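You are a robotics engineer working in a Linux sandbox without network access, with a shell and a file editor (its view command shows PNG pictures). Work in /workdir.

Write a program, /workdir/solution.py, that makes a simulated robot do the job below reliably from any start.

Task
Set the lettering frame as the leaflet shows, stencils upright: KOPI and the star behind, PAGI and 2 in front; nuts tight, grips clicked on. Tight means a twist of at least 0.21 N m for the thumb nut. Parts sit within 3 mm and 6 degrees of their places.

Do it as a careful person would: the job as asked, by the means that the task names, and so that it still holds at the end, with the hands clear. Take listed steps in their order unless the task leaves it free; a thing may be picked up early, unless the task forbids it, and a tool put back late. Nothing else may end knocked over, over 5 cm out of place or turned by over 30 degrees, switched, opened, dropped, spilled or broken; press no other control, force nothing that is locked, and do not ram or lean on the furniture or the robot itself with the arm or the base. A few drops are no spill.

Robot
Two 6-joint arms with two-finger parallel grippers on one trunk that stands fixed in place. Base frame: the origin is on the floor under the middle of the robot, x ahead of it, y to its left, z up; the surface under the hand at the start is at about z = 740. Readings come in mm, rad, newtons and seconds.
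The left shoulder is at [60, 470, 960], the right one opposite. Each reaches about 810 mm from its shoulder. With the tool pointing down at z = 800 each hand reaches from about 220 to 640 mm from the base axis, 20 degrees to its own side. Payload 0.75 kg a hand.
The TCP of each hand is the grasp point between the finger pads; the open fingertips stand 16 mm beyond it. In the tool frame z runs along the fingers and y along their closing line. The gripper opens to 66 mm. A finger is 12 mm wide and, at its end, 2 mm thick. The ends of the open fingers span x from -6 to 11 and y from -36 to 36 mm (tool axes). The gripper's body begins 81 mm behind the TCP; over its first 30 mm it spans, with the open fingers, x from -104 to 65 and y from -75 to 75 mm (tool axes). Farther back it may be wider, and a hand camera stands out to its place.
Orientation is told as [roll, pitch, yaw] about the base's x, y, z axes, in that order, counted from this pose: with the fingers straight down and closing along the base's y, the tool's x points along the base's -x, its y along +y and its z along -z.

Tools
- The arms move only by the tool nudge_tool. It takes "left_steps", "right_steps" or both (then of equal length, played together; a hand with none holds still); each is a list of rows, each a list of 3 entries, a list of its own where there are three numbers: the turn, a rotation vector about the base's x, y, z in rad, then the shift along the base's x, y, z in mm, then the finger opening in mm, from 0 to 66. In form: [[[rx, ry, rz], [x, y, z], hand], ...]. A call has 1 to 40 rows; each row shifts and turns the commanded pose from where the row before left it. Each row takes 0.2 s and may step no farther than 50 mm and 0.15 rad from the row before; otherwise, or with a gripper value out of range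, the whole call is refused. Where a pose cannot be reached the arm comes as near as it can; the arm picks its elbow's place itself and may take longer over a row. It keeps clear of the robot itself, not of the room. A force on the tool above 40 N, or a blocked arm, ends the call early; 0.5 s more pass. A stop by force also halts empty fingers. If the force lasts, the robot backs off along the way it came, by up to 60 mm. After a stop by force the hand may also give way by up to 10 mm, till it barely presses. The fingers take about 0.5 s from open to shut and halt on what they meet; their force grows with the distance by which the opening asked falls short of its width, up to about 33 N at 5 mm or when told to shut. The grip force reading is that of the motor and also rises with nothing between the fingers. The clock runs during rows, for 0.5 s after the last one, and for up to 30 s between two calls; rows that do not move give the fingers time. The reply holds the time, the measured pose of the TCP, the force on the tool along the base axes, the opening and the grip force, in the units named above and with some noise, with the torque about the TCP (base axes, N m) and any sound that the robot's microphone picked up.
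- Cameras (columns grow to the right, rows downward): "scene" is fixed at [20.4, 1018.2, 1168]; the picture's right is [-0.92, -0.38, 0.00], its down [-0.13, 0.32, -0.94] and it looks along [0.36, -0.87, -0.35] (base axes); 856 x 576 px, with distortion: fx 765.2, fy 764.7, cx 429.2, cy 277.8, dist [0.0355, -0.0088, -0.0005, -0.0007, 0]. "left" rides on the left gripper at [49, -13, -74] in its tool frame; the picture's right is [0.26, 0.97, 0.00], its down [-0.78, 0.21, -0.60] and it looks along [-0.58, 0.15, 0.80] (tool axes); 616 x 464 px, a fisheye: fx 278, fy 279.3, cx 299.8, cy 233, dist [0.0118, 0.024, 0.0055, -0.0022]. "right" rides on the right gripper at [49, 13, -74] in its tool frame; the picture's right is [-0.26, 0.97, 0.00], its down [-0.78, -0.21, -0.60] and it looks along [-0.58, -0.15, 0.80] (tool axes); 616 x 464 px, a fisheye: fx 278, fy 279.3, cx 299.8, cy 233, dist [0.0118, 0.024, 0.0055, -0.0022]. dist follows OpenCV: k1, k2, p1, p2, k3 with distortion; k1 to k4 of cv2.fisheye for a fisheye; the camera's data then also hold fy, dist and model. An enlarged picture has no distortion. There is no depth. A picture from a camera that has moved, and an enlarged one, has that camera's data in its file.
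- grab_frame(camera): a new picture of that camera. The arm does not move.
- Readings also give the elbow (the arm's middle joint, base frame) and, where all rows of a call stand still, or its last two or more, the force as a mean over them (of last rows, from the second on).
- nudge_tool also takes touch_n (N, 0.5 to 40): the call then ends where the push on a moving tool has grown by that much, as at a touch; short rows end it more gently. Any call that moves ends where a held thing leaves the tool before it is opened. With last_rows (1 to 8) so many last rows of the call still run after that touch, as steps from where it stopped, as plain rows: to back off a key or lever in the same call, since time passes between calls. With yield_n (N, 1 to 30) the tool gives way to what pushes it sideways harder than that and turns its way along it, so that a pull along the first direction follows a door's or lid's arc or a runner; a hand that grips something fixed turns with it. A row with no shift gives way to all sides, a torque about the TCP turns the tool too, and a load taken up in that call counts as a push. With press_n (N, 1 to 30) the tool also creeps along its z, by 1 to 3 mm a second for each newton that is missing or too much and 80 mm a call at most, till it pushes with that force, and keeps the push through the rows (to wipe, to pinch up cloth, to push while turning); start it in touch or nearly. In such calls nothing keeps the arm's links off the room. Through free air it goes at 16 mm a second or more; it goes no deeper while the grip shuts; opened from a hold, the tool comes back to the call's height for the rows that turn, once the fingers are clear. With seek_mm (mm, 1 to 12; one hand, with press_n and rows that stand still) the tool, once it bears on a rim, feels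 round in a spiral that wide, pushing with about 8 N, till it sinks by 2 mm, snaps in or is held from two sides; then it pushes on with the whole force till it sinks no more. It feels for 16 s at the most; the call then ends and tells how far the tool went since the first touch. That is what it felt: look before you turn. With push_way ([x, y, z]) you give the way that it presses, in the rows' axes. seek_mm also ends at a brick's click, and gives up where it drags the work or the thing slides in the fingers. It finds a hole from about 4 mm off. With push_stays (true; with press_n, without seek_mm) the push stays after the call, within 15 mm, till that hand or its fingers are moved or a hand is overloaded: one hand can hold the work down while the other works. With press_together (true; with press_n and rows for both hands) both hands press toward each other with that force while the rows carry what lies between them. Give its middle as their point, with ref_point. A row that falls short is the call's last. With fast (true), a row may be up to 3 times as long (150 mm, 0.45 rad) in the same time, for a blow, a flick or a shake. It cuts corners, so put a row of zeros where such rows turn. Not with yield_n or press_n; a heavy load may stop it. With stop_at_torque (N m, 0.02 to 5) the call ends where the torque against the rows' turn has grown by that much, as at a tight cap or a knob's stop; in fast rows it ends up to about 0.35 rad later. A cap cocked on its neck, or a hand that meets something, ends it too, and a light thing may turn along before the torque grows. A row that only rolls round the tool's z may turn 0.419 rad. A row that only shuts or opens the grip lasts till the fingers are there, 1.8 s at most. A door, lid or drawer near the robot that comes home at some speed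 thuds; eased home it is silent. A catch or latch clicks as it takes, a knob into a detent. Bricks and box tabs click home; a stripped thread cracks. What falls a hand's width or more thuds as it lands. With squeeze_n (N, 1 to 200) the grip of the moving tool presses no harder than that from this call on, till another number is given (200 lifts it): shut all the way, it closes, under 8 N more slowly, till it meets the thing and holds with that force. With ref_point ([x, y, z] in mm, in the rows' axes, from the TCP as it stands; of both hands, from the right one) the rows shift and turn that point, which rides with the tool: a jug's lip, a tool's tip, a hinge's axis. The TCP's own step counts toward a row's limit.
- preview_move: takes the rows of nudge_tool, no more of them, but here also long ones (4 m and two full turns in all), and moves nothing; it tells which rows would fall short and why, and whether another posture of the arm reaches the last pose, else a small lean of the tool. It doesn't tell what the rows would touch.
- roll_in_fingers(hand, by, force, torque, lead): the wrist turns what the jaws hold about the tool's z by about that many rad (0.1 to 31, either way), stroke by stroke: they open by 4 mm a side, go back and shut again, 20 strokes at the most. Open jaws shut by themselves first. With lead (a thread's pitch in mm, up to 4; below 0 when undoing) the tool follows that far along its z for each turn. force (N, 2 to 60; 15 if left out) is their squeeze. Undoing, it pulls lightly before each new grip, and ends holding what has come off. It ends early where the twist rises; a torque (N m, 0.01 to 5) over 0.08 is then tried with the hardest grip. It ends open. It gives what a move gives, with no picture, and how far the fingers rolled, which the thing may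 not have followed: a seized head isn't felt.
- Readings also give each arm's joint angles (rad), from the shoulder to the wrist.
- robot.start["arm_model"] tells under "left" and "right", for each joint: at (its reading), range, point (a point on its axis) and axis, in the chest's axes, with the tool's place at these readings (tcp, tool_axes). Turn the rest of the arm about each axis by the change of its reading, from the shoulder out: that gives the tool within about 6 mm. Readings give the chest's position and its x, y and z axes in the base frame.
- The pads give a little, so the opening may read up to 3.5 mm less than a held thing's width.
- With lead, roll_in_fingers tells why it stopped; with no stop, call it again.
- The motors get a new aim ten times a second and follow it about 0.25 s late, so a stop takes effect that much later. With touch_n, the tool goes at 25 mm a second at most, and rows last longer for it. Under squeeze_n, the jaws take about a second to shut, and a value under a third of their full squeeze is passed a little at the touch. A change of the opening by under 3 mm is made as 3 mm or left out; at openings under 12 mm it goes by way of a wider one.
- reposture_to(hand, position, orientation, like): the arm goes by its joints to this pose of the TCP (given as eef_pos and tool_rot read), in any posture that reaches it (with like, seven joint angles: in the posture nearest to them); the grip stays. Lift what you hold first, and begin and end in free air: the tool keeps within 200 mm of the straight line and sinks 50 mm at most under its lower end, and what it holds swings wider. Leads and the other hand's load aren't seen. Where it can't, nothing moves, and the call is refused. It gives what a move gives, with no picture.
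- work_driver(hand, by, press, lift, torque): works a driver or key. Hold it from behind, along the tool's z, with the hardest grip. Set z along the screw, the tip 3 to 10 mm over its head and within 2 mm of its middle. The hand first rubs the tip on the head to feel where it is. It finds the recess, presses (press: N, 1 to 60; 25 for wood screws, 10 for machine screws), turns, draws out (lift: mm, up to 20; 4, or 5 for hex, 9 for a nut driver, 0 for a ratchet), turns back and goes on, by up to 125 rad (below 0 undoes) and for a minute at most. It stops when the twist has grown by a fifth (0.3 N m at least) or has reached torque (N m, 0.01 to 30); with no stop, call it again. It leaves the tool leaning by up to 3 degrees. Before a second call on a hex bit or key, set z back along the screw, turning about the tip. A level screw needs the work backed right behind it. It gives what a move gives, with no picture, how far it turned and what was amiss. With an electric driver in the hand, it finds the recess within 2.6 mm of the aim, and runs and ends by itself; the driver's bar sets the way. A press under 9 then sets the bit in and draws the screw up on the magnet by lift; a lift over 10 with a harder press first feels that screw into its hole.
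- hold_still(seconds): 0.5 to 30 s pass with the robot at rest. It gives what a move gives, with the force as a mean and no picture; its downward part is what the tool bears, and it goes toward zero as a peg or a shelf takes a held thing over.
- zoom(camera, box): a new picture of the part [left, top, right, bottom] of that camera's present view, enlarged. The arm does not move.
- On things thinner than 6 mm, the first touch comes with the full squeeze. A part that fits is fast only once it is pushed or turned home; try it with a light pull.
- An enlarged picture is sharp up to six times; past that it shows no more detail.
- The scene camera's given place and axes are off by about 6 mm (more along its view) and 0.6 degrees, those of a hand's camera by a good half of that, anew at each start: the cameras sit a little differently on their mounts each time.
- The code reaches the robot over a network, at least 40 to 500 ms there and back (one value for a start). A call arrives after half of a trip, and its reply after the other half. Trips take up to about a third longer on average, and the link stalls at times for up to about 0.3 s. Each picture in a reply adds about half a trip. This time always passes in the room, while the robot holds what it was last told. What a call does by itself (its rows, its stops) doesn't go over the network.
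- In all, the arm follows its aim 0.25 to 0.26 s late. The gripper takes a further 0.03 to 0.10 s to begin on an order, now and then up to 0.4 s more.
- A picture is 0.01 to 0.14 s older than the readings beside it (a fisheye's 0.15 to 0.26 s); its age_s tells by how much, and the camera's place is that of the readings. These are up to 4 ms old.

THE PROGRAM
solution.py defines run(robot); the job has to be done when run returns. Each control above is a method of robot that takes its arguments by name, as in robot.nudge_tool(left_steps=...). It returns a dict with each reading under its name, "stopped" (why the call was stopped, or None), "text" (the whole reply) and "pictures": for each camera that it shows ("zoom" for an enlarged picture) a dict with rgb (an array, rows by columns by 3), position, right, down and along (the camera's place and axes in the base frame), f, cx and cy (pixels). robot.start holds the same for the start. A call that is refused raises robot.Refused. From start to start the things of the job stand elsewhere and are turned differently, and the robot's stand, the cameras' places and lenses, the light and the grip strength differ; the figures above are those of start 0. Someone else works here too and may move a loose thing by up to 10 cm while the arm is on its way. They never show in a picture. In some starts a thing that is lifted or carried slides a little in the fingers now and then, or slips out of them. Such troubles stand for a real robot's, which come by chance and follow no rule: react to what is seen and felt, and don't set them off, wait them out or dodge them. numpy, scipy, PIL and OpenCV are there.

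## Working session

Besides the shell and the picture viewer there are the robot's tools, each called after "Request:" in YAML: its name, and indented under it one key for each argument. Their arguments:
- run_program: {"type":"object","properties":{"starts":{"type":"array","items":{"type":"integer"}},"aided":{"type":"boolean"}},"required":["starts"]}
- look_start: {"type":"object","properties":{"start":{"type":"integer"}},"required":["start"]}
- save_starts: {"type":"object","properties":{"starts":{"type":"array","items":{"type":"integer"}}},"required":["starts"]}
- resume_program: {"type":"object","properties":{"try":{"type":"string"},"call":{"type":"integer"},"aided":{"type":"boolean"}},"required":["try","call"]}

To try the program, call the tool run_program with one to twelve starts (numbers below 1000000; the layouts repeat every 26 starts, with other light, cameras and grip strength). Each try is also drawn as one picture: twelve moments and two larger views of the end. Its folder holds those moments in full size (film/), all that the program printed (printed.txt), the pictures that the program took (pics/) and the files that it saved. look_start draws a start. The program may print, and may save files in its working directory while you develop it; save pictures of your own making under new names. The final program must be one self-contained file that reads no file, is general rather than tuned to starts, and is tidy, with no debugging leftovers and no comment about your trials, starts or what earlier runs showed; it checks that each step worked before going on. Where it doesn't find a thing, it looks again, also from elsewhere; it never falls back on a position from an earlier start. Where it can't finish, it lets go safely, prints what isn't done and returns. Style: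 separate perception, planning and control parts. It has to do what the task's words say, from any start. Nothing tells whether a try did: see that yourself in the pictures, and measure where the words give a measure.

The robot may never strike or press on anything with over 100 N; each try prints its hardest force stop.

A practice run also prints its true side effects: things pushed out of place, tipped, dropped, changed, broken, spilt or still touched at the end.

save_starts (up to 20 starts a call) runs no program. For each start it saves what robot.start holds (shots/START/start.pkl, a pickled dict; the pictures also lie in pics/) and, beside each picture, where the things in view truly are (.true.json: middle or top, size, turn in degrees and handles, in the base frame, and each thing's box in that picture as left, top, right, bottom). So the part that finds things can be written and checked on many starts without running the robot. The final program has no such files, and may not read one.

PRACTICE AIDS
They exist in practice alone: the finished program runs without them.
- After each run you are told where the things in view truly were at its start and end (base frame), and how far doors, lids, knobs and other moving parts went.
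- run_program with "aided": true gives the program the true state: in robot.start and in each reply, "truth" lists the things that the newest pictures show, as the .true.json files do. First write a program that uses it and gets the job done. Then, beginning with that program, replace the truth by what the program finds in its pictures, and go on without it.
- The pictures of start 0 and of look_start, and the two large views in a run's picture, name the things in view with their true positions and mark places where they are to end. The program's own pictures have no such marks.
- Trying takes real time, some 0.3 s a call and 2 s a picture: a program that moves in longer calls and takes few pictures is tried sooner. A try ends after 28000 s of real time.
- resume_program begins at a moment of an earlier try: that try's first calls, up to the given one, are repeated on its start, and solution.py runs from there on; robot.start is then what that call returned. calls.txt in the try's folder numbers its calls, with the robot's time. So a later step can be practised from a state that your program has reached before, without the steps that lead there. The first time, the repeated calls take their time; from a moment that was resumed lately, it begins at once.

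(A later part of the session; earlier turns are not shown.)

```bash
cd /workdir && ls -la . src dev runs && cat src/a_geometry.py src/b_models.py
```

```text
.:
total 64
drwxr-xr-x  8 agent agent  4096 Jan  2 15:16 .
drwxr-xr-x 22 root  root   4096 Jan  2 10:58 ..
drwxr-xr-x  2 agent agent  4096 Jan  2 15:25 dev
drwxr-xr-x  2 agent agent  4096 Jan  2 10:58 pics
drwxr-xr-x  9 agent agent  4096 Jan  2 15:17 runs
drwxr-xr-x 28 agent agent  4096 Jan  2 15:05 shots
-rw-r--r--  1 agent agent 30560 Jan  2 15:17 solution.py
drwxr-xr-x  2 agent agent  4096 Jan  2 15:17 src
drwxr-xr-x  3 agent agent  4096 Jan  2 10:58 start0

dev:
total 127468
drwxr-xr-x 2 agent agent      4096 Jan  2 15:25 .
drwxr-xr-x 8 agent agent      4096 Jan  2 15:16 ..
-rw-r--r-- 1 agent agent   2879050 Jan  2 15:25 a.png
-rw-r--r-- 1 agent agent   2423957 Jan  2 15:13 b.png
-rw-r--r-- 1 agent agent      3290 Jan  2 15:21 bundle.py
-rw-r--r-- 1 agent agent      3654 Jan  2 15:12 cam.py
-rw-r--r-- 1 agent agent 125166279 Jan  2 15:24 errs.pkl
-rw-r--r-- 1 agent agent      1697 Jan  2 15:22 errs.py
-rw-r--r-- 1 agent agent       836 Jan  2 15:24 fing.py
-rw-r--r-- 1 agent agent      3226 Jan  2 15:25 fingfit.py
-rw-r--r-- 1 agent agent      1509 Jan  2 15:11 head0.py
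-rw-r--r-- 1 agent agent      1131 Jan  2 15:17 head1.py
-rw-r--r-- 1 agent agent      2309 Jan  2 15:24 kinfit.py
-rw-r--r-- 1 agent agent      2547 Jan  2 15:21 lib.py
-rw-r--r-- 1 agent agent       718 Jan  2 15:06 mont.py
-rw-r--r-- 1 agent agent      1129 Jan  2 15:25 mounts.pkl

runs:
total 36
drwxr-xr-x 9 agent agent 4096 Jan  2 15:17 .
drwxr-xr-x 8 agent agent 4096 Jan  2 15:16 ..
drwxr-xr-x 4 agent agent 4096 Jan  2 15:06 003_start0
drwxr-xr-x 4 agent agent 4096 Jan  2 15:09 004_start0
drwxr-xr-x 3 agent agent 4096 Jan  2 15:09 005_start4
drwxr-xr-x 4 agent agent 4096 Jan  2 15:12 006_start1
drwxr-xr-x 4 agent agent 4096 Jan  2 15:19 007_start26
drwxr-xr-x 4 agent agent 4096 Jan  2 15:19 007_start4
drwxr-xr-x 4 agent agent 4096 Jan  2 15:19 007_start7

src:
total 44
drwxr-xr-x 2 agent agent  4096 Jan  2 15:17 .
drwxr-xr-x 8 agent agent  4096 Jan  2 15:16 ..
-rw-r--r-- 1 agent agent  7286 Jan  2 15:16 a_geometry.py
-rw-r--r-- 1 agent agent  4587 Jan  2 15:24 b_models.py
-rw-r--r-- 1 agent agent 12213 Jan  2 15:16 c_track.py
-rw-r--r-- 1 agent agent  4296 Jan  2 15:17 e_kinematics.py
"""Sets the lettering frame: ten stencils, the clamp plate, four thumb nuts, two lifting grips.

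The file has five parts: geometry, part models, perception, planning, control and, last, the job.
Lengths are in mm, angles in rad; poses are 4 x 4 matrices in the robot's base frame.
"""
import itertools

import cv2
import numpy as np
from scipy import ndimage
from scipy.spatial import ConvexHull
from scipy.spatial.transform import Rotation

# =====================================================================================
# Geometry
# =====================================================================================

X, Y, Z = np.eye(3)
DEG = np.pi / 180


def unit(v):
    v = np.asarray(v, float)
    return v / (np.linalg.norm(v, axis=-1, keepdims=True) + 1e-12)


def norm(v):
    return float(np.linalg.norm(v))


def wrap(angle, period=2 * np.pi):
    return (angle + period / 2) % period - period / 2


def turn(vector):
    """Rotation matrix of a rotation vector."""
    return cv2.Rodrigues(np.asarray(vector, float).copy())[0]


def turn_vector(matrix):
    return Rotation.from_matrix(matrix).as_rotvec()


def pose(position=(0, 0, 0), rotation=None):
    T = np.eye(4)
    T[:3, 3] = position
    if rotation is not None:
        T[:3, :3] = rotation
    return T


def flat_pose(x, y, z, yaw=0.0):
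    return pose((x, y, z), turn(Z * yaw))


def inverse(T):
    return pose(-T[:3, :3].T @ T[:3, 3], T[:3, :3].T)


def apply(T, points):
    return np.asarray(points, float) @ T[:3, :3].T + T[:3, 3]


def moved(T, step):
    """T shifted by step[:3] and turned about its own origin by step[3:], both along base axes."""
    step = np.asarray(step, float)
    return pose(T[:3, 3] + step[:3], turn(step[3:]) @ T[:3, :3] if len(step) > 3 else T[:3, :3])


def gap(A, B):
    """The step that takes pose B to pose A."""
    return np.r_[A[:3, 3] - B[:3, 3], turn_vector(A[:3, :3] @ B[:3, :3].T)]


def swung(T, centre, vector):
    """T turned about a point."""
    R = turn(vector)
    return pose(centre + R @ (T[:3, 3] - centre), R @ T[:3, :3])


def yaw_of(T):
    return float(np.arctan2(T[1, 0] - T[0, 1], T[0, 0] + T[1, 1]))


def tilt_of(T):
    return float(np.arccos(np.clip(T[2, 2], -1, 1)))


def heading(angle):
    return np.array([np.cos(angle), np.sin(angle), 0.0])


def spread(shift, angle):
    """Information matrix of a pose whose shift and turn have these standard deviations."""
    return np.diag(1 / np.r_[np.ones(3) * shift, np.ones(3) * angle] ** 2)


class Solid:
    """A convex polyhedron with one paint on top and another on its steep faces."""

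    def __init__(self, points, paint, side=None):
        hull = ConvexHull(np.asarray(points, float))
        _, first, face_of = np.unique(np.round(hull.equations, 4) + 0.0, axis=0,
                                      return_index=True, return_inverse=True)
        face_of = face_of.ravel()
        self.planes = hull.equations[first]
        self.corners = hull.points[hull.vertices]
        self.paints = np.where(self.planes[:, 2] > 0.5, paint, paint if side is None else side)
        self.edges = []
        for i, (triangle, neighbours) in enumerate(zip(hull.simplices, hull.neighbors)):
            for k, j in enumerate(neighbours):
                if i < j and face_of[i] != face_of[j]:
                    a, b = hull.points[np.delete(triangle, k)]
                    self.edges.append((a, b, face_of[i], face_of[j]))


class Shape:
    """Convex solids in one frame, with points strewn along their edges."""

    def __init__(self, solids, spacing=3.0):
        self.solids = solids
        self.corners = np.vstack([s.corners for s in solids])
        self.middle = (self.corners.min(0) + self.corners.max(0)) / 2
        self.radius = np.linalg.norm(self.corners - self.middle, axis=1).max()
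        rows = []
        for s in solids:
            for a, b, f, g in s.edges:
                length = norm(b - a)
                if length < 1.9:
                    continue
                count = max(1, int(round(length / (spacing if length < 320 else 3 * spacing))))
                for t in (np.arange(count) + 0.5) / count:
                    rows.append(np.r_[a + t * (b - a), (b - a) / length, s.planes[f, :3],
                                      s.planes[g, :3], s.paints[f], s.paints[g]])
        rows = np.array(rows)
        self.points, self.tangents = rows[:, 0:3], rows[:, 3:6]
        self.normals = rows[:, 6:12].reshape(-1, 2, 3)
        self.paints = rows[:, 12:].astype(int)

    def cast(self, origin, rays):
        """Distance and paint of the first face that each ray meets (shape axes)."""
        depth, paint = np.full(len(rays), np.inf), np.zeros(len(rays), int)
        for s in self.solids:
            middle = (s.corners.min(0) + s.corners.max(0)) / 2 - origin
            radius2 = ((s.corners - origin - middle) ** 2).sum(1).max()
            near = np.flatnonzero(middle @ middle - np.maximum(rays @ middle, 0) ** 2 <= radius2)
            if not len(near):
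                continue
            slope = rays[near] @ s.planes[:, :3].T
            slope[slope == 0] = 1e-9
            t = -(s.planes[:, :3] @ origin + s.planes[:, 3]) / slope
            entry = np.where(slope < 0, t, -np.inf)
            face = entry.argmax(1)
            first = entry[np.arange(len(near)), face]
            hit = (first < np.where(slope > 0, t, np.inf).min(1)) & (first > 0) & (first < depth[near])
            depth[near[hit]], paint[near[hit]] = first[hit], s.paints[face[hit]]
        return depth, paint


def box(xs, ys, zs, paint, side=None, bevel=0.0):
    """A cuboid; the bevel takes off its upper edges."""
    (x0, x1), (y0, y1), (z0, z1) = sorted(xs), sorted(ys), sorted(zs)
    bx, by = np.ones(2) * bevel
    points = list(itertools.product((x0, x1), (y0, y1), (z0, z1 - max(bx, by))))
    points += list(itertools.product((x0 + bx, x1 - bx), (y0 + by, y1 - by), (z1,)))
    return Solid(np.unique(points, axis=0), paint, side)


def lathe(profile, paint, side=None, centre=(0, 0), facets=16):
    """A faceted solid of revolution about z; the profile lists (radius to the corners, height)."""
    angles = (np.arange(facets) + 0.5) * 2 * np.pi / facets
    return Solid([(centre[0] + r * np.cos(a), centre[1] + r * np.sin(a), z)
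                  for r, z in profile for a in angles], paint, side)


class Body:
    """A shape at a pose."""

    def __init__(self, shape, T, name=""):
        self.shape, self.T, self.name = shape, T, name

    @property
    def at(self):
        return self.T[:3, 3]


def cast(bodies, origin, rays):
    """Distance, paint and body index of what each ray meets first."""
    depth = np.full(len(rays), np.inf)
    paint, owner = np.zeros(len(rays), int), np.full(len(rays), -1)
    for index, body in enumerate(bodies):
        middle = apply(body.T, body.shape.middle) - origin
        near = np.flatnonzero(middle @ middle - np.maximum(rays @ middle, 0) ** 2 <= body.shape.radius ** 2)
        if len(near):
            d, p = body.shape.cast(apply(inverse(body.T), origin), rays[near] @ body.T[:3, :3])
            closer = d < depth[near]
            chosen = near[closer]
            depth[chosen], paint[chosen], owner[chosen] = d[closer], p[closer], index
    return depth, paint, owner


# =====================================================================================
# Part models
# =====================================================================================

UNKNOWN, BOARD, TABLE, METAL, GREY, GREY_SIDE, BLUE, WOOD, RED, BLACK, FINGER = range(11)
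# How each paint looks under white light: log brightness, log red / blue, log red / green.
LOOKS = np.array([[np.nan] * 3, [4.8, 0.55, 0.18], [4.4, -0.12, -0.18], [4.8, 0, 0], [5.1, 0, 0],
                  [4.7, 0.05, 0.02], [3.6, -1.0, -0.55], [4.6, 1.1, 0.5], [4.3, 1.4, 1.3],
                  [3.6, 0, 0], [3.5, 0, 0]])

TABLE_Z, BOARD_Z = 740.0, 752.0
FRAME_TOP, LEDGE, EAR_TOP = 13.0, 6.0, 10.5           # above the board
STUD_X, STUD_Y, STUD_TOP = 66.0, 132.0, 44.0
PIN_Y, PIN_TOP = 172.0, 21.0
ROW_X, PITCH = 39.0, 44.45
BOARD_X, BOARD_Y = (-195.0, 135.0), (-450.0, 450.0)   # in the frame's axes
TABLE_EDGE = -226.0


def frame_shape():
    """Origin under the frame's middle; x points from the FRONT label to the back row."""
    solids = []
    for s in (1, -1):
        solids += [box((-90, 90), (s * 109.5, s * 150), (0, FRAME_TOP), METAL, UNKNOWN, 2),
                   box((s * 65.5, s * 90), (-113, 113), (0, FRAME_TOP), METAL, UNKNOWN, 2),
                   box((-20, 20), (s * 149, s * 190), (0, EAR_TOP), METAL, UNKNOWN, 0.6),
                   box((s * 60, s * 66), (-110, 110), (0, LEDGE), METAL, UNKNOWN),
                   lathe([(4, EAR_TOP), (4, PIN_TOP - 3), (2, PIN_TOP)], UNKNOWN, centre=(0, s * PIN_Y), facets=8)]
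        solids += [lathe([(4.2, FRAME_TOP), (4.2, STUD_TOP)], UNKNOWN, centre=(t * STUD_X, s * STUD_Y), facets=8)
                   for t in (1, -1)]
        solids += [box((-66, 66), (s * y - 1.5, s * y + 1.5), (0, FRAME_TOP), METAL, UNKNOWN, (0, 1.4))
                   for y in (PITCH / 2, PITCH * 1.5)]
    solids += [box((-12.5, 12.5), (-113, 113), (0, FRAME_TOP), METAL, UNKNOWN, 2),
               box((-18, 18), (-110, 110), (0, LEDGE), METAL, UNKNOWN),
               box((-85, -71), (-45, 45), (FRAME_TOP, FRAME_TOP + 0.2), RED)]
    return Shape(solids, 5.0)


def bench_shape():
    """The board and the table under it, in the frame's axes."""
    return Shape([box(BOARD_X, BOARD_Y, (TABLE_Z - BOARD_Z, 0), BOARD),
                  box((TABLE_EDGE, 330), (-800, 700), (-40, TABLE_Z - BOARD_Z), TABLE, UNKNOWN)], 4.0)


def stencil_shape():
    """Origin at the middle; x points to the top of the letter."""
    solids = [box((-22, 22), (-16, 16), (-8, -4.7), BLUE)]
    for s in (1, -1):
        solids += [box((s * 21.5, s * 26), (-20, 20), (-6, 8), GREY, GREY_SIDE),
                   box((-26, 26), (s * 15.5, s * 20), (-6, 8), GREY, GREY_SIDE)]
    return Shape(solids, 4.0)


def plate_shape():
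    """Origin at the middle; the axes are the frame's when the plate is on."""
    solids = [box((-16.5, 16.5), (-107, 107), (-4.3, 5), WOOD)]
    for s in (1, -1):
        solids += [box((-90, 90), (s * 106, s * 150), (-4.3, 5), WOOD),
                   box((s * 61.5, s * 90), (-107, 107), (-4.3, 5), WOOD)]
    return Shape(solids, 5.0)


NUT_CORNER = 15 / np.cos(np.pi / 8)


def nut_shape():
    """Origin at the middle, hub down; flats face x and y."""
    return Shape([lathe([(NUT_CORNER, -3.5), (NUT_CORNER, 8)], BLACK, facets=8),
                  lathe([(9.1, -8), (9.1, -3)], BLACK)], 2.5)


def knob_shape():
    """A lifting grip: origin at the middle, socket down."""
    return Shape([lathe([(11, -20), (11, -7.5)], RED),
                  lathe([(11, -8), (14, 4), (14, 15), (10, 20)], RED)], 3.0)


def finger_layer(s, z, x0, x1, y0, y1):
    return [(x, s * y, z) for x in (x0, x1) for y in (y0, y1)]


def finger_shape(s, layers):
    """The finger on the tool's side s of y; its pad lies in the plane y = 0."""
    return Shape([Solid(finger_layer(s, *a) + finger_layer(s, *b), FINGER) for a, b in zip(layers, layers[1:])], 2.0)


# Cross-sections of a finger: z, then its span in x and in y.
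FINGER_LAYERS = [(16, 0, 10.5, 0, 1.5), (-28, -23, 13, 1, 19), (-40, -30, 25, 2, 25), (-54, -30, 25, 2, 27),
                 (-78, -28, 20, 3, 27)]
FRAME, BENCH, STENCIL, PLATE, NUT, KNOB = (frame_shape(), bench_shape(), stencil_shape(), plate_shape(),
                                           nut_shape(), knob_shape())
FINGERS = {s: finger_shape(s, FINGER_LAYERS) for s in (1, -1)}
PALM = Shape([box((-45, 30), (-80, 80), (-110, -72), FINGER)], 20.0)


def hand_bodies(tool, opening):
    return [Body(FINGERS[s], tool @ pose((0, s * opening / 2, 0)), "finger") for s in (1, -1)] + [
        Body(PALM, tool, "palm")]
```

```bash
cd /workdir && cat src/c_track.py src/e_kinematics.py
```

```text
# =====================================================================================
# Perception: pictures and model fitting
# =====================================================================================

LOOK_NOISE = np.array([0.5, 0.12, 0.09])


class View:
    """A picture with its camera's lens and pose (axes: right, down, along)."""

    def __init__(self, picture):
        self.rgb = np.ascontiguousarray(picture["rgb"])
        u, _, v = np.linalg.svd(np.array([picture[k] for k in ("right", "down", "along")], float).T)
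        self.told = pose(picture["position"], u @ v)
        self.T = self.told.copy()
        self.focal = np.array([picture["f"], picture.get("fy", picture["f"])], float)
        self.centre = np.array([picture["cx"], picture["cy"]], float)
        self.fisheye = picture.get("model") == "fisheye"
        self.k = np.array(picture.get("dist", np.zeros(4)), float)
        self.colour = self.rgb.astype(np.float32)
        red, green, blue = cv2.split(np.log(cv2.GaussianBlur(self.colour, (0, 0), 0.8) + 8))
        self.looks = cv2.merge([(red + green + blue) / 3, red - blue, red - green])
        self.hand = []

    @property
    def at(self):
        return self.T[:3, 3]

    def _bend(self, t2):
        k = self.k
        if self.fisheye:
            return 1 + t2 * (k[0] + t2 * (k[1] + t2 * (k[2] + t2 * k[3])))
        return 1 + t2 * (k[0] + t2 * k[1])

    def project(self, points):
        q = (np.asarray(points, float) - self.at) @ self.T[:3, :3]
        r = np.hypot(q[..., 0], q[..., 1]) + 1e-9
        t = np.arctan2(r, q[..., 2])
        t = np.minimum(t, 1.5) if self.fisheye else np.tan(np.minimum(t, 1.05))
        return q[..., :2] * (t * self._bend(t * t) / r)[..., None] * self.focal + self.centre

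    def rays(self, pixels):
        q = (np.asarray(pixels, float) - self.centre) / self.focal
        bent = np.linalg.norm(q, axis=-1) + 1e-9
        t = bent
        for _ in range(6):
            t = bent / self._bend(t * t)
        t = t if self.fisheye else np.arctan(t)
        return np.concatenate([q * (np.sin(t) / bent)[..., None], np.cos(t)[..., None]], -1) @ self.T[:3, :3].T

    def on_level(self, pixels, z):
        """Where the rays through these pixels meet the level z."""
        rays = self.rays(pixels)
        return self.at + rays * ((z - self.at[2]) / np.minimum(rays[..., 2], -1e-3))[..., None]

    def inside(self, pixels, margin=4):
        height, width = self.rgb.shape[:2]
        ok = ((pixels > margin) & (pixels < (width - 1 - margin, height - 1 - margin))).all(-1)
        if self.fisheye:
            ok &= np.linalg.norm(pixels - (width / 2, height / 2), axis=-1) < 0.49 * width - margin
        return ok

    @staticmethod
    def sample(image, pixels):
        flat = np.asarray(pixels, np.float32).reshape(-1, 2)
        count = len(flat)
        flat = np.resize(flat, (count // 1024 + 1, 1024, 2))
        values = cv2.remap(image, flat, None, cv2.INTER_LINEAR, borderMode=cv2.BORDER_REPLICATE)
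        return values.reshape((-1,) + image.shape[2:])[:count].reshape(np.shape(pixels)[:-1] + image.shape[2:])

    def visible(self, points, bodies, slack=1.5):
        """Whether the points are in the picture and nothing of the bodies or the hand hides them."""
        offsets = points - self.at
        depth = cast(list(bodies) + self.hand, self.at, unit(offsets))[0]
        return self.inside(self.project(points)) & (depth > np.linalg.norm(offsets, axis=1) - slack)


class Outline:
    """Points at which a body's paint should end against another paint in one view."""

    def __init__(self, view, body, scene, limit=500, behind=UNKNOWN, clear=3.0):
        self.view, self.body = view, body
        shape, R = body.shape, body.T[:3, :3]
        points = apply(body.T, shape.points)
        facing = np.einsum("ijk,ik->ij", shape.normals, unit(view.at - points) @ R)
        paint = np.where(facing[:, 0] > facing[:, 1], shape.paints[:, 0], shape.paints[:, 1])
        front = facing > 0
        crease = front.all(1) & (shape.paints.max(1) == GREY_SIDE) & (shape.paints.min(1) == GREY)
        keep = np.flatnonzero(((front[:, 0] != front[:, 1]) & (paint != UNKNOWN) | crease)
                              & view.inside(view.project(points)))
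        if len(keep) > 3 * limit:
            keep = keep[np.linspace(0, len(keep) - 1, 3 * limit).astype(int)]
        points, paint, crease = points[keep], np.where(crease, GREY, paint)[keep], crease[keep]
        tangents = shape.tangents[keep] @ R.T
        outward = np.where(crease[:, None], shape.normals[keep].sum(1) * (1, 1, 0), shape.normals[keep].sum(1)) @ R.T
        pixels = view.project(points)
        along = view.project(points + tangents * 0.2) - pixels
        normals = unit(along)[:, ::-1] * (1, -1)
        sign = np.sign(((view.project(points + outward * 0.2) - pixels) * normals).sum(1))
        normals *= sign[:, None]
        bodies = [body] + [b for b in list(scene) + view.hand if b is not body]
        probes = pixels + normals * np.array([-0.7, 1.2, clear])[:, None, None]
        depth, found, owner = (a.reshape(3, -1) for a in cast(bodies, view.at, view.rays(probes.reshape(-1, 2))))
        distance = np.linalg.norm(points - view.at, axis=1)
        found = np.where(owner < 0, behind, found)
        good = (owner[0] == 0) & (depth[0] > distance - 2.5) & (found[1] == found[2]) & (found[1] != paint)
        good &= (depth[1] > distance - 3) & (owner[1] == owner[2]) & (np.linalg.norm(along, axis=1) > 0.02)
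        good &= ~((owner[1] == 0) & (found[1] == GREY))
        step = (LOOKS[found[1]] - LOOKS[paint]) / LOOK_NOISE
        size = np.linalg.norm(step, axis=1)
        good &= np.nan_to_num(size) > 0.8
        good = np.flatnonzero(good)
        if len(good) > limit:
            good = good[np.linspace(0, len(good) - 1, limit).astype(int)]
        self.local = shape.points[keep][good]
        self.normals = normals[good]
        self.weights = (step[good] / size[good, None] / LOOK_NOISE).astype(np.float32)
        self.contrast = size[good]
        self.targets, self.found = pixels[good], np.zeros(len(good), bool)

    def __len__(self):
        return len(self.local)

    def pixels(self):
        return self.view.project(apply(self.body.T, self.local))

    def _profiles(self, image, pixels, offsets):
        across = self.normals[:, None, :] * offsets[None, :, None]
        along = self.normals[:, None, ::-1] * (1.3, -1.3)
        return sum(self.view.sample(image, pixels[:, None] + across + k * along) for k in (-1, 0, 1)) / 3

    def search(self, reach):
        """Finds the expected step of colour within so many pixels across each point."""
        if not len(self):
            return
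        pixels, rows = self.pixels(), np.arange(len(self))
        offsets = np.arange(-reach - 1.5, reach + 1.6, 0.5)
        values = np.einsum("ijk,ik->ij", self._profiles(self.view.looks, pixels, offsets), self.weights)
        steps = (values[:, 6:] - values[:, :-6]) / self.contrast[:, None]
        offsets = offsets[3:-3]
        sharp = values[:, 4:-2] - values[:, 2:-4]
        peak = np.zeros(steps.shape, bool)
        peak[:, 1:-1] = (sharp[:, 1:-1] >= sharp[:, :-2]) & (sharp[:, 1:-1] > sharp[:, 2:])
        merit = np.where(peak, np.minimum(steps, 0.8) * (1 - 0.5 * (offsets / reach) ** 2), 0)
        best = merit.argmax(1)
        self.found = (merit[rows, best] > 0) & (steps[rows, best] > 0.2)
        self.targets = pixels + self.normals * offsets[best, None]
        # The edge lies where the colours of its two sides are mixed half and half.
        fine = np.arange(-2.0, 2.1, 0.5)
        colours = self._profiles(self.view.colour, self.targets, fine)
        first, change = colours[:, 0], colours[:, -1] - colours[:, 0]
        share = np.einsum("ijk,ik->ij", colours - first[:, None], change) / ((change ** 2).sum(1)[:, None] + 1e-6)
        area = (np.clip(share, 0, 1).sum(1) - 0.5) * 0.5
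        self.targets += self.normals * np.clip(2.0 - area, -1, 1)[:, None]

    def misses(self):
        return ((self.pixels() - self.targets) * self.normals).sum(1)

    def slopes(self):
        """The points and how their misses change as they move."""
        points = apply(self.body.T, self.local)
        shifted = self.view.project(points + 0.1 * np.eye(3)[:, None]) - self.view.project(points)
        return points, (shifted * self.normals).sum(2).T / 0.1

    def agreement(self, tolerance=1.3):
        """How many of the points have their edge."""
        return int((self.found & (np.abs(self.misses()) < tolerance)).sum()) if len(self) else 0


def fit(pairs, free, scene, reaches=(8, 4, 2.5), **outline_options):
    """Moves views and bodies till the outlines of the (view, body) pairs lie on the pictures' edges.

    free lists (thing, information matrix); each thing is drawn to the pose that it has on entry.
    Returns the outlines and the covariance of each free thing's pose.
    """
    priors = [thing.T.copy() for thing, _ in free]
    slot = {id(thing): slice(6 * i, 6 * i + 6) for i, (thing, _) in enumerate(free)}
    outlines = []
    for turn_number, reach in enumerate(reaches):
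        if turn_number == 0 or reaches[turn_number - 1] > 3:
            outlines = [Outline(view, body, scene, **outline_options) for view, body in pairs]
        for outline in outlines:
            outline.search(reach)
        for scale in np.geomspace(reach * 0.7, max(reach * 0.2, 0.6), 4):
            H, g = np.zeros((6 * len(free),) * 2), np.zeros(6 * len(free))
            for (thing, information), prior in zip(free, priors):
                s = slot[id(thing)]
                H[s, s] += information
                g[s] += information @ gap(thing.T, prior)
            for outline in filter(len, outlines):
                miss = outline.misses()
                points, slopes = outline.slopes()
                weight = outline.found / (1 + (miss / scale) ** 2) ** 2 / max(scale, 1.2) ** 2
                J = np.zeros((len(miss), len(g)))
                for thing, sign in ((outline.body, 1), (outline.view, -1)):
                    if id(thing) in slot:
                        J[:, slot[id(thing)]] = sign * np.c_[slopes, np.cross(points - thing.at, slopes)]
                H += J.T @ (J * weight[:, None])
                g += J.T @ (miss * weight)
            step = -np.linalg.solve(H, g)
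            for thing, _ in free:
                thing.T = moved(thing.T, step[slot[id(thing)]])
    covariance = np.linalg.inv(H)
    return outlines, [covariance[slot[id(thing)], slot[id(thing)]] for thing, _ in free]


def agreement(outlines, tolerance=1.3):
    """The share of outline points that have their edge, and their number."""
    count = sum(o.agreement(tolerance) for o in outlines)
    return count / max(sum(map(len, outlines)), 1), count


def edge_scores(outlines, pixel_sets, blur):
    """For each trial placing of the outlines' points, how much of the expected steps is there."""
    view = outlines[0].view
    looks = cv2.GaussianBlur(view.looks, (0, 0), blur / 2)
    normals = np.vstack([o.normals for o in outlines]) * blur
    weights = np.vstack([o.weights / o.contrast[:, None] for o in outlines])
    steps = view.sample(looks, pixel_sets + normals) - view.sample(looks, pixel_sets - normals)
    return (np.clip((steps * weights).sum(-1), -0.2, 0.7) * view.inside(pixel_sets)).mean(-1)


def aim_view(view, bodies, scene, angle, rolls=(0,)):
    """Coarse search for a view's orientation within this angle."""
    outlines = [o for o in (Outline(view, b, scene, 300 // len(bodies) + 40) for b in bodies) if len(o)]
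    if not outlines:
        return
    points = np.vstack([apply(o.body.T, o.local) for o in outlines]) - view.at
    blur = max(2.5, angle * view.focal[0] / 8)
    grid = np.arange(-angle, angle + 1e-6, blur / view.focal[0])
    trials = np.array(list(itertools.product(grid, grid, rolls))) @ view.T[:3, :3].T
    pixels = view.project(np.einsum("nj,tjk->tnk", points, Rotation.from_rotvec(trials).as_matrix()) + view.at)
    scores = edge_scores(outlines, pixels, blur) * (1 - 0.1 * (trials ** 2).sum(1) / angle ** 2)
    view.T = moved(view.T, np.r_[0, 0, 0, trials[scores.argmax()]])


# =====================================================================================
# Planning: kinematics
# =====================================================================================

TOOL_DOWN = np.diag([-1.0, 1.0, -1.0])


def tool_axes(yaw, tilt=0.0, lean=0.0):
    """Fingers down and closing along heading(yaw + 90 deg), then tilted about the closing line.

    A positive tilt swings the fingertips toward heading(yaw) and lowers the camera's side;
    lean then swings them sideways, toward heading(yaw + 90 deg).
    """
    return turn(Z * yaw) @ turn(X * lean) @ turn(-Y * tilt) @ TOOL_DOWN


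class Kinematics:
    """One arm's chain: waist, shoulder, elbow and a roll-pitch-roll wrist."""

    def __init__(self, model, chest):
        used = [i for i, (low, high) in enumerate(model["range"]) if high > low]
        self.used = used
        self.rest = np.array(model["at"])[used]
        self.limits = np.array(model["range"])[used]
        self.points = np.array(model["point"])[used] + chest
        self.axes = unit(np.array(model["axis"])[used])
        u, _, v = np.linalg.svd(np.array(model["tool_axes"]).T)
        self.rest_tool = pose(np.array(model["tcp"]) + chest, u @ v)
        self.shoulder, elbow, wrist = self.points[1], self.points[2], self.points[4]
        self.upper, self.fore = norm(elbow - self.shoulder), norm(wrist - elbow)
        self.wrist_in_tool = apply(inverse(self.rest_tool), wrist)
        rise = np.arccos((elbow - self.shoulder)[2] / self.upper)
        self.shoulder_zero = rise - self.rest[1]
        self.elbow_zero = np.arccos((wrist - elbow)[2] / self.fore) - rise - self.rest[2]
        self.waist_zero = np.arctan2(*(wrist - self.shoulder)[1::-1]) - self.axes[0, 2] * self.rest[0]

    def forward(self, q):
        """The tool's pose, and the Jacobian of its shift and turn."""
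        T, axes, points = np.eye(4), [], []
        for axis, point, angle in zip(self.axes, self.points, np.asarray(q) - self.rest):
            axes.append(T[:3, :3] @ axis)
            points.append(apply(T, point))
            T = T @ swung(np.eye(4), point, axis * angle)
        T = T @ self.rest_tool
        return T, np.c_[np.cross(axes, T[:3, 3] - np.array(points)), axes].T

    def spare_reach(self, T):
        """How much farther out, level, the wrist could go from this pose."""
        offset = apply(T, self.wrist_in_tool) - self.shoulder
        lowest = self.limits[1, 1] + self.shoulder_zero
        bend = self.limits[2, 0] + self.elbow_zero
        longest = norm((self.upper + self.fore * np.cos(bend), self.fore * np.sin(bend)))
        drop = self.upper * np.cos(lowest) - offset[2]
        if drop > -self.fore * np.cos(lowest + bend):
            farthest = self.upper * np.sin(lowest) + np.sqrt(max(self.fore ** 2 - drop ** 2, 0))
        else:
            farthest = np.sqrt(max(longest ** 2 - offset[2] ** 2, 0))
        return farthest - norm(offset[:2])

    def solve(self, T):
        """Joint angles, elbow up and wrist bent down, for a pose within reach."""
        offset = apply(T, self.wrist_in_tool) - self.shoulder
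        azimuth, span = np.arctan2(offset[1], offset[0]), norm(offset)
        bend = np.arccos(np.clip((span ** 2 - self.upper ** 2 - self.fore ** 2) / (2 * self.upper * self.fore), -1, 1))
        rise = np.arccos(offset[2] / span) - np.arctan2(self.fore * np.sin(bend), self.upper + self.fore * np.cos(bend))
        across = heading(azimuth + np.pi / 2)
        forearm = heading(azimuth) * np.sin(rise + bend) + Z * np.cos(rise + bend)
        hinge = np.cross(forearm, T[:3, 2])
        pitch = np.arctan2(norm(hinge), forearm @ T[:3, 2])
        hand = np.sign(self.axes[0, 2])
        twist = np.arctan2(np.cross(across, hinge) @ forearm, across @ hinge)
        roll = np.arctan2(np.cross(hinge, T[:3, 1]) @ T[:3, 2], hinge @ T[:3, 1])
        return np.array([hand * wrap(azimuth - self.waist_zero), rise - self.shoulder_zero, bend - self.elbow_zero,
                         hand * twist, pitch, hand * roll])

    def spare_turn(self, T):
        """The least room that the wrist's joints have left, its stretched pose counting as a limit."""
        q = self.solve(T)
        return min(1.75 - abs(q[3]), self.limits[4, 1] - q[4], q[4] - 0.2, self.limits[5, 1] - abs(q[5]))
```

```bash
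cd /workdir && cat dev/lib.py dev/head1.py dev/kinfit.py dev/fingfit.py dev/errs.py
```

```text
import sys,glob,json,pickle,time
from PIL import Image
for f in sorted(glob.glob('/workdir/src/*.py')):
    exec(compile(open(f).read(),f,'exec'))
np.set_printoptions(precision=2,suppress=True,linewidth=170)
def load(path):
    d=json.load(open(path.replace('.png','.json')))
    d['rgb']=np.array(Image.open(path).convert('RGB'))
    return d
def save(im,f='/workdir/dev/a.png'): Image.fromarray(im).save(f)
def hcat(L):
    h=max(a.shape[0] for a in L);return np.hstack([np.pad(a,((0,h-a.shape[0]),(0,0),(0,0))) for a in L])
def vcat(L):
    w=max(a.shape[1] for a in L);return np.vstack([np.pad(a,((0,0),(0,w-a.shape[1]),(0,0))) for a in L])
def tile(L,n): return vcat([hcat(L[i:i+n]) for i in range(0,len(L),n)])
def draw(view,outlines,k=2,crop=None,text=None,gam=1):
    im=cv2.resize(view.rgb,None,fx=k,fy=k,interpolation=cv2.INTER_CUBIC)
    if gam!=1: im=(255*(im/255.)**gam).astype(np.uint8)
    for o in outlines:
        if o.view is not view or not len(o): continue
        for p,f,m in zip(o.pixels(),o.found,o.misses()):
            q=(p+.5)*k-.5
            cv2.circle(im,(int(q[0]*16),int(q[1]*16)),16,(0,255,0) if f and abs(m)<1.3 else (255,0,255) if f else (255,255,0),-1,cv2.LINE_AA,4)
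    if crop: im=np.ascontiguousarray(im[int(max(0,crop[1])*k):int(crop[3]*k),int(max(0,crop[0])*k):int(crop[2]*k)])
    if text: cv2.putText(im,text,(3,14),0,.5,(255,255,0))
    return im
def mount(h):
    s=1 if h=='right' else -1
    R=np.array([[-.26*s,.97,0],[-.78,-.21*s,-.6],[-.58,-.15*s,.8]]).T
    u,_,v=np.linalg.svd(R);return pose((49,13*s,-74),u@v)
DOWN0=np.diag([-1.,1,-1])
def toolpose(r,h): return pose(r[h+'_eef_pos'],Rotation.from_euler('xyz',r[h+'_tool_rot']).as_matrix()@DOWN0)
OFF={0:(0,0),1:(0,0),2:(-50,0),3:(0,50),4:(100,-100),5:(100,-50),6:(0,0),7:(50,-50),8:(0,-50),9:(0,-100),10:(0,50),11:(0,-100),12:(50,-50),13:(50,50),14:(50,-50),15:(0,0),16:(0,50),17:(0,-100),18:(0,0),19:(0,-100),20:(0,50),21:(0,0),22:(0,0),23:(0,0),24:(50,-50),25:(50,50)}
def truth0(s):
    T={}
    for c in ['scene','left','right']:
        for t in json.load(open(f'/workdir/shots/{s%26}/pics/000_{c}.true.json'))['things']:
            T[(t['name'],tuple(t['centre']))]=t
    return list(T.values())
def scene0(s,F=(501,160)):
    ox,oy=OFF[s%26]
    T=flat_pose(F[0]+ox,F[1]+oy,752)
    B=[Body(FRAME,T,'frame'),Body(BENCH,T.copy(),'bench'),Body(PLATE,flat_pose(471+ox,485+oy,765,np.pi/2),'plate')]
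    B+=[Body(STENCIL,flat_pose(*t['centre'],np.radians(t['yaw']+90)),t['name']) for t in truth0(s) if 'stencil' in t['name']]
    return B
import pickle
LOG=[]
class Dev:
    def __init__(s,robot):
        s.r=robot;st=dict(robot.start);s.last=st;s.st=st
        s.k={h:Kinematics(st['arm_model'][h],np.array(st['chest position'])) for h in ('left','right')}
        s.cmd={h:s.read(h) for h in s.k}
    def read(s,h): return pose(s.last[h+'_eef_pos'],Rotation.from_euler('xyz',s.last[h+'_tool_rot']).as_matrix()@TOOL_DOWN)
    def go(s,h,T,o=66,v=40,still=1,**kw):
        g=gap(T,s.cmd[h]);n=int(max(norm(g[:3])/v,norm(g[3:])/.14))+1
        rows=[[list(g[3:]/n),list(g[:3]/n),o]]*n+[[[0,0,0],[0,0,0],o]]*still
        r=s.r.nudge_tool(**{h+'_steps':rows},**kw)
        s.cmd[h]=T;s.last=r
        LOG.append(dict(h=h,cmd=T,read={k:v for k,v in r.items() if k!='pictures'}))
        if r['stopped']: print(r['stopped'])
        return r
    def pic(s,h,box=None):
        r=s.r.grab_frame(camera=h) if box is None else s.r.zoom(camera=h,box=[int(b) for b in box])
        p=list(r['pictures'].values())[0]
        LOG.append(dict(h=h,pic=p,cmd=s.cmd.get(h),read={k:v for k,v in s.last.items() if k!='pictures'}))
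    def save(s): pickle.dump(LOG,open('log.pkl','wb'))
exec(open('/workdir/dev/lib.py').read())
out=pickle.load(open('dev/errs.pkl','rb'))
def skew(v): return np.array([[0,-v[2],v[1]],[v[2],0,-v[0]],[-v[1],v[0],0]])
def design(k,d,parts):
    q=d['q'];tool=d['tool'];T,J=k.forward(q);c=d['told'][:3,3]
    S=np.eye(6);S[:3,3:]=-skew(c-tool[:3,3])
    cols=[];pr=[]
    cols.append(S@J);pr+=[2*DEG]*6
    R=tool[:3,:3];cols.append(np.block([[R,np.zeros((3,3))],[np.zeros((3,3)),R]]));pr+=[3]*3+[.5*DEG]*3
    if 'base' in parts:
        B=np.eye(6);B[:3,3:]=-skew(c-k.shoulder);cols.append(B);pr+=[3]*3+[.3*DEG]*3
    if 'grav' in parts:
        tau=-J[2]/500  # lever arm of tool about each joint
        cols.append((S@J)*tau);pr+=[1*DEG]*6
    if 'gain' in parts:
        cols.append((S@J)*(q-np.array([.6,.6,1.3,0,1,0])));pr+=[.5*DEG]*6
    if 'lag' in parts:
        dq=np.linalg.lstsq(J,gap(d['cmd'],tool),rcond=None)[0]
        cols.append((S@J)*dq);pr+=[.5]*6
    if 'sign' in parts:
        dq=np.linalg.lstsq(J,gap(d['cmd'],tool),rcond=None)[0]
        cols.append((S@J)*np.tanh(dq/.003));pr+=[.3*DEG]*6
    return np.hstack(cols),np.array(pr)
for s,D in out.items():
  st=pickle.load(open(f'shots/{s%26}/start.pkl','rb'))
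  for h in ('left','right'):
    k=Kinematics(st['arm_model'][h],np.array(st['chest position']));E=[d for d in D if d['h']==h and d['a']>.6]
    for parts in ([],['base'],['base','grav'],['base','grav','gain'],['base','grav','lag'],['base','grav','sign']):
        A=[design(k,d,parts) for d in E];pr=A[0][1];A=[a[0] for a in A];y=[gap(d['T'],d['told']) for d in E]
        W=[np.linalg.inv(d['cov']+np.diag([.2**2]*3+[.001**2]*3)) for d in E]
        H=np.diag(1/pr**2)+sum(a.T@w@a for a,w in zip(A,W));g=sum(a.T@w@b for a,w,b in zip(A,W,y))
        x=np.linalg.solve(H,g)
        res=[]
        for a,w,b,d in zip(A,W,y,E):
            xx=np.linalg.solve(H-a.T@w@a,g-a.T@w@b);r=b-a@xx
            r[:3]+=np.cross(r[3:],d['tool'][:3,3]-d['told'][:3,3]);res.append(r)
        res=np.array(res)
        print(s,h[0],'+'.join(parts).ljust(16),'LOO rms',res[:,:3].std(0),res[:,3:].std(0)/DEG, end=' ')
        if parts==['base','grav']: print('\n     off',x[:6]/DEG,'mnt',x[6:9],x[9:12]/DEG,'base',x[12:15],x[15:18]/DEG,'grav',x[18:]/DEG)
        elif len(parts)==3: print(x[24:]/(DEG if parts[2]!='lag' else 1))
        else: print()
exec(open('/workdir/dev/lib.py').read())
src=open('dev/kinfit.py').read();exec(src[src.index('out=pickle'):src.index('for s,D in out')])
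arms=[]
for s,D in out.items():
  st=pickle.load(open(f'shots/{s%26}/start.pkl','rb'))
  for h in ('left','right'):
    k=Kinematics(st['arm_model'][h],np.array(st['chest position']));E=[d for d in D if d['h']==h and d['a']>.6]
    A=[design(k,d,['base','grav']) for d in E];pr=A[0][1].copy();pr[6:9]=6;A=[a[0] for a in A];y=[gap(d['T'],d['told']) for d in E]
    W=[np.linalg.inv(d['cov']+np.diag([.2**2]*3+[.001**2]*3)) for d in E]
    H=np.diag(1/pr**2)+sum(a.T@w@a for a,w in zip(A,W));x=np.linalg.solve(H,sum(a.T@w@b for a,w,b in zip(A,W,y)))
    Ms=[inverse(d['tool'])@d['told'] for d in E];M=moved(Ms[0],np.mean([gap(m,Ms[0]) for m in Ms],0))
    C=np.linalg.inv(H)[6:12,6:12]
    views=[(View(d['pic']),d['read'][h+'_opening']) for d in E[:14]]
    arms.append(dict(s=s,h=h,told=M,M=moved(M,x[6:12]),M0=moved(M,x[6:12]),I=np.linalg.inv(C),views=views))
    print(s,h,'told',M[:3,3],'kin',arms[-1]['M'][:3,3],np.sqrt(np.diag(C))[:3],np.sqrt(np.diag(C))[3:]/DEG)
# vertices: [layer][xside][yside] -> x,y,z
V=np.array([[[[0,0,16],[0,1.5,16]],[[10.5,0,16],[10.5,1.5,16]]],[[[-19,4,-20],[-19,17,-20]],[[13,1,-20],[13,16,-20]]]],float)
V0=V.copy()
for it,(reach,scale) in enumerate([(12,6),(8,4),(5,2),(3,1),(3,.7),(2.5,.6),(2.5,.5)]):
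    shapes={}
    for s in (1,-1):
        pts=V.reshape(-1,3)*(1,s,1);shapes[s]=Shape([Solid(pts,FINGER)],1.0)
    N=24+6*len(arms);H=np.zeros((N,N));g=np.zeros(N);ms=[]
    for j,a in enumerate(arms):
        for v,op in a['views']:
            v.T=a['M'];v.hand=[Body(shapes[s],pose((0,s*op/2,0))) for s in (1,-1)]
            for s,b in zip((1,-1),v.hand):
                o=Outline(v,b,[],behind=METAL);o.search(reach)
                if not len(o): continue
                m=o.misses();pts,sl=o.slopes();loc=o.local*(1,s,1)
                w=o.found/(1+(m/scale)**2)**2*(loc[:,2]>-19.5);ms+=list(m[w>0])
                Vf=V.reshape(-1,3);J=np.zeros((len(m),30))
                best=np.full(len(m),1e9);Wt=np.zeros((len(m),8))
                for p,q in itertools.combinations(range(8),2):
                    d=Vf[q]-Vf[p];t=np.clip((loc-Vf[p])@d/(d@d),0,1);e=np.linalg.norm(Vf[p]+t[:,None]*d-loc,axis=1);u=e<best
                    best[u]=e[u];Wt[u]=0;Wt[u,p]=1-t[u];Wt[u,q]=t[u]
                J[:,:24]=(Wt[:,:,None]*(sl*(1,s,1))[:,None,:]).reshape(-1,24)
                J[:,24:]=-np.c_[sl,np.cross(pts-v.at,sl)]
                ii=np.r_[np.arange(24),24+6*j+np.arange(6)]
                H[np.ix_(ii,ii)]+=J.T@(J*w[:,None])*.3;g[ii]+=J.T@(m*w)*.3
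        ii=24+6*j+np.arange(6);H[np.ix_(ii,ii)]+=a['I'];g[ii]+=a['I']@gap(a['M'],a['M0'])
    pr=np.ones_like(V)/3**2;pr[1,...,2]=1e4;pr[0,...,2]=1e4;pr=pr.ravel()
    H[np.arange(24),np.arange(24)]+=pr;g[:24]+=pr*(V-V0).ravel()
    d=-np.linalg.solve(H,g);V+=d[:24].reshape(V.shape)
    for j,a in enumerate(arms): a['M']=moved(a['M'],d[24+6*j:30+6*j])
    print(it,np.median(np.abs(ms)),len(ms))
print(V.reshape(-1,3))
for a in arms: g=gap(a['M'],a['M0']);print(a['s'],a['h'],a['M'][:3,3],g[:3],g[3:]/DEG)
pickle.dump([(a['s'],a['h'],a['M']) for a in arms],open('dev/mounts.pkl','wb'))
exec(open('/workdir/dev/lib.py').read())
out={}
for run,s in (('007_start26',26),('007_start7',7),('007_start4',4)):
    scene=scene0(s);D=[];ims=[]
    st=pickle.load(open(f'shots/{s%26}/start.pkl','rb'))
    for e in pickle.load(open(f'runs/{run}/log.pkl','rb')):
        if 'pic' not in e or 'model' not in e['pic']: continue
        v=View(e['pic']);h=e['h'];tool=toolpose(e['read'],h);M=inverse(tool)@v.T;op=e['read'][h+'_opening']
        def sync(): v.hand=hand_bodies(v.T@inverse(M),op)
        best=None
        for tr in range(2):
            v.T=v.told.copy()
            if tr==1:
                if not D or D[-1]['h']!=h: break
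                v.T=moved(tool,np.median([d['g'] for d in D if d['h']==h],0))@M
            sync();aim_view(v,scene,scene,(8,3)[tr]*DEG,np.array([-4,-2,0,2,4])*DEG/(1+tr))
            sync();fit([(v,b) for b in scene],[(v,spread(8,4*DEG))],scene,(8,5));sync()
            o,c=fit([(v,b) for b in scene],[(v,spread(8,4*DEG))],scene,(5,4,2.5));sync()
            a,n=agreement(o)
            if best is None or a>best[0]: best=(a,n,v.T,o,c)
        a,n,v.T,o,c=best
        g=gap(v.T@inverse(M),tool);q=np.array(e['read'][h+'_joint angles'])[[0,1,3,4,5,6]]
        if s==7: print(s,h[0],q,'lag',gap(tool,e['cmd'])[:3].round(1),'err',g[:3].round(1),(g[3:]/DEG).round(1),round(a,2),n,np.sqrt(np.diag(c[0]))[:3].round(1))
        if a>.5: D.append(dict(h=h,q=q,g=g,T=v.T,told=v.told,tool=tool,cov=c[0],a=a,read=e['read'],cmd=e['cmd'],pic=e['pic']))
        ims.append((a,draw(v,o,1.2,text=f'{a:.2f}')))
    out[s]=D;print(s,len(D),len(ims))
    if s==7: save(tile([i for a,i in sorted(ims,key=lambda t:t[0])[:4]],2))
pickle.dump(out,open('dev/errs.pkl','wb'))
```

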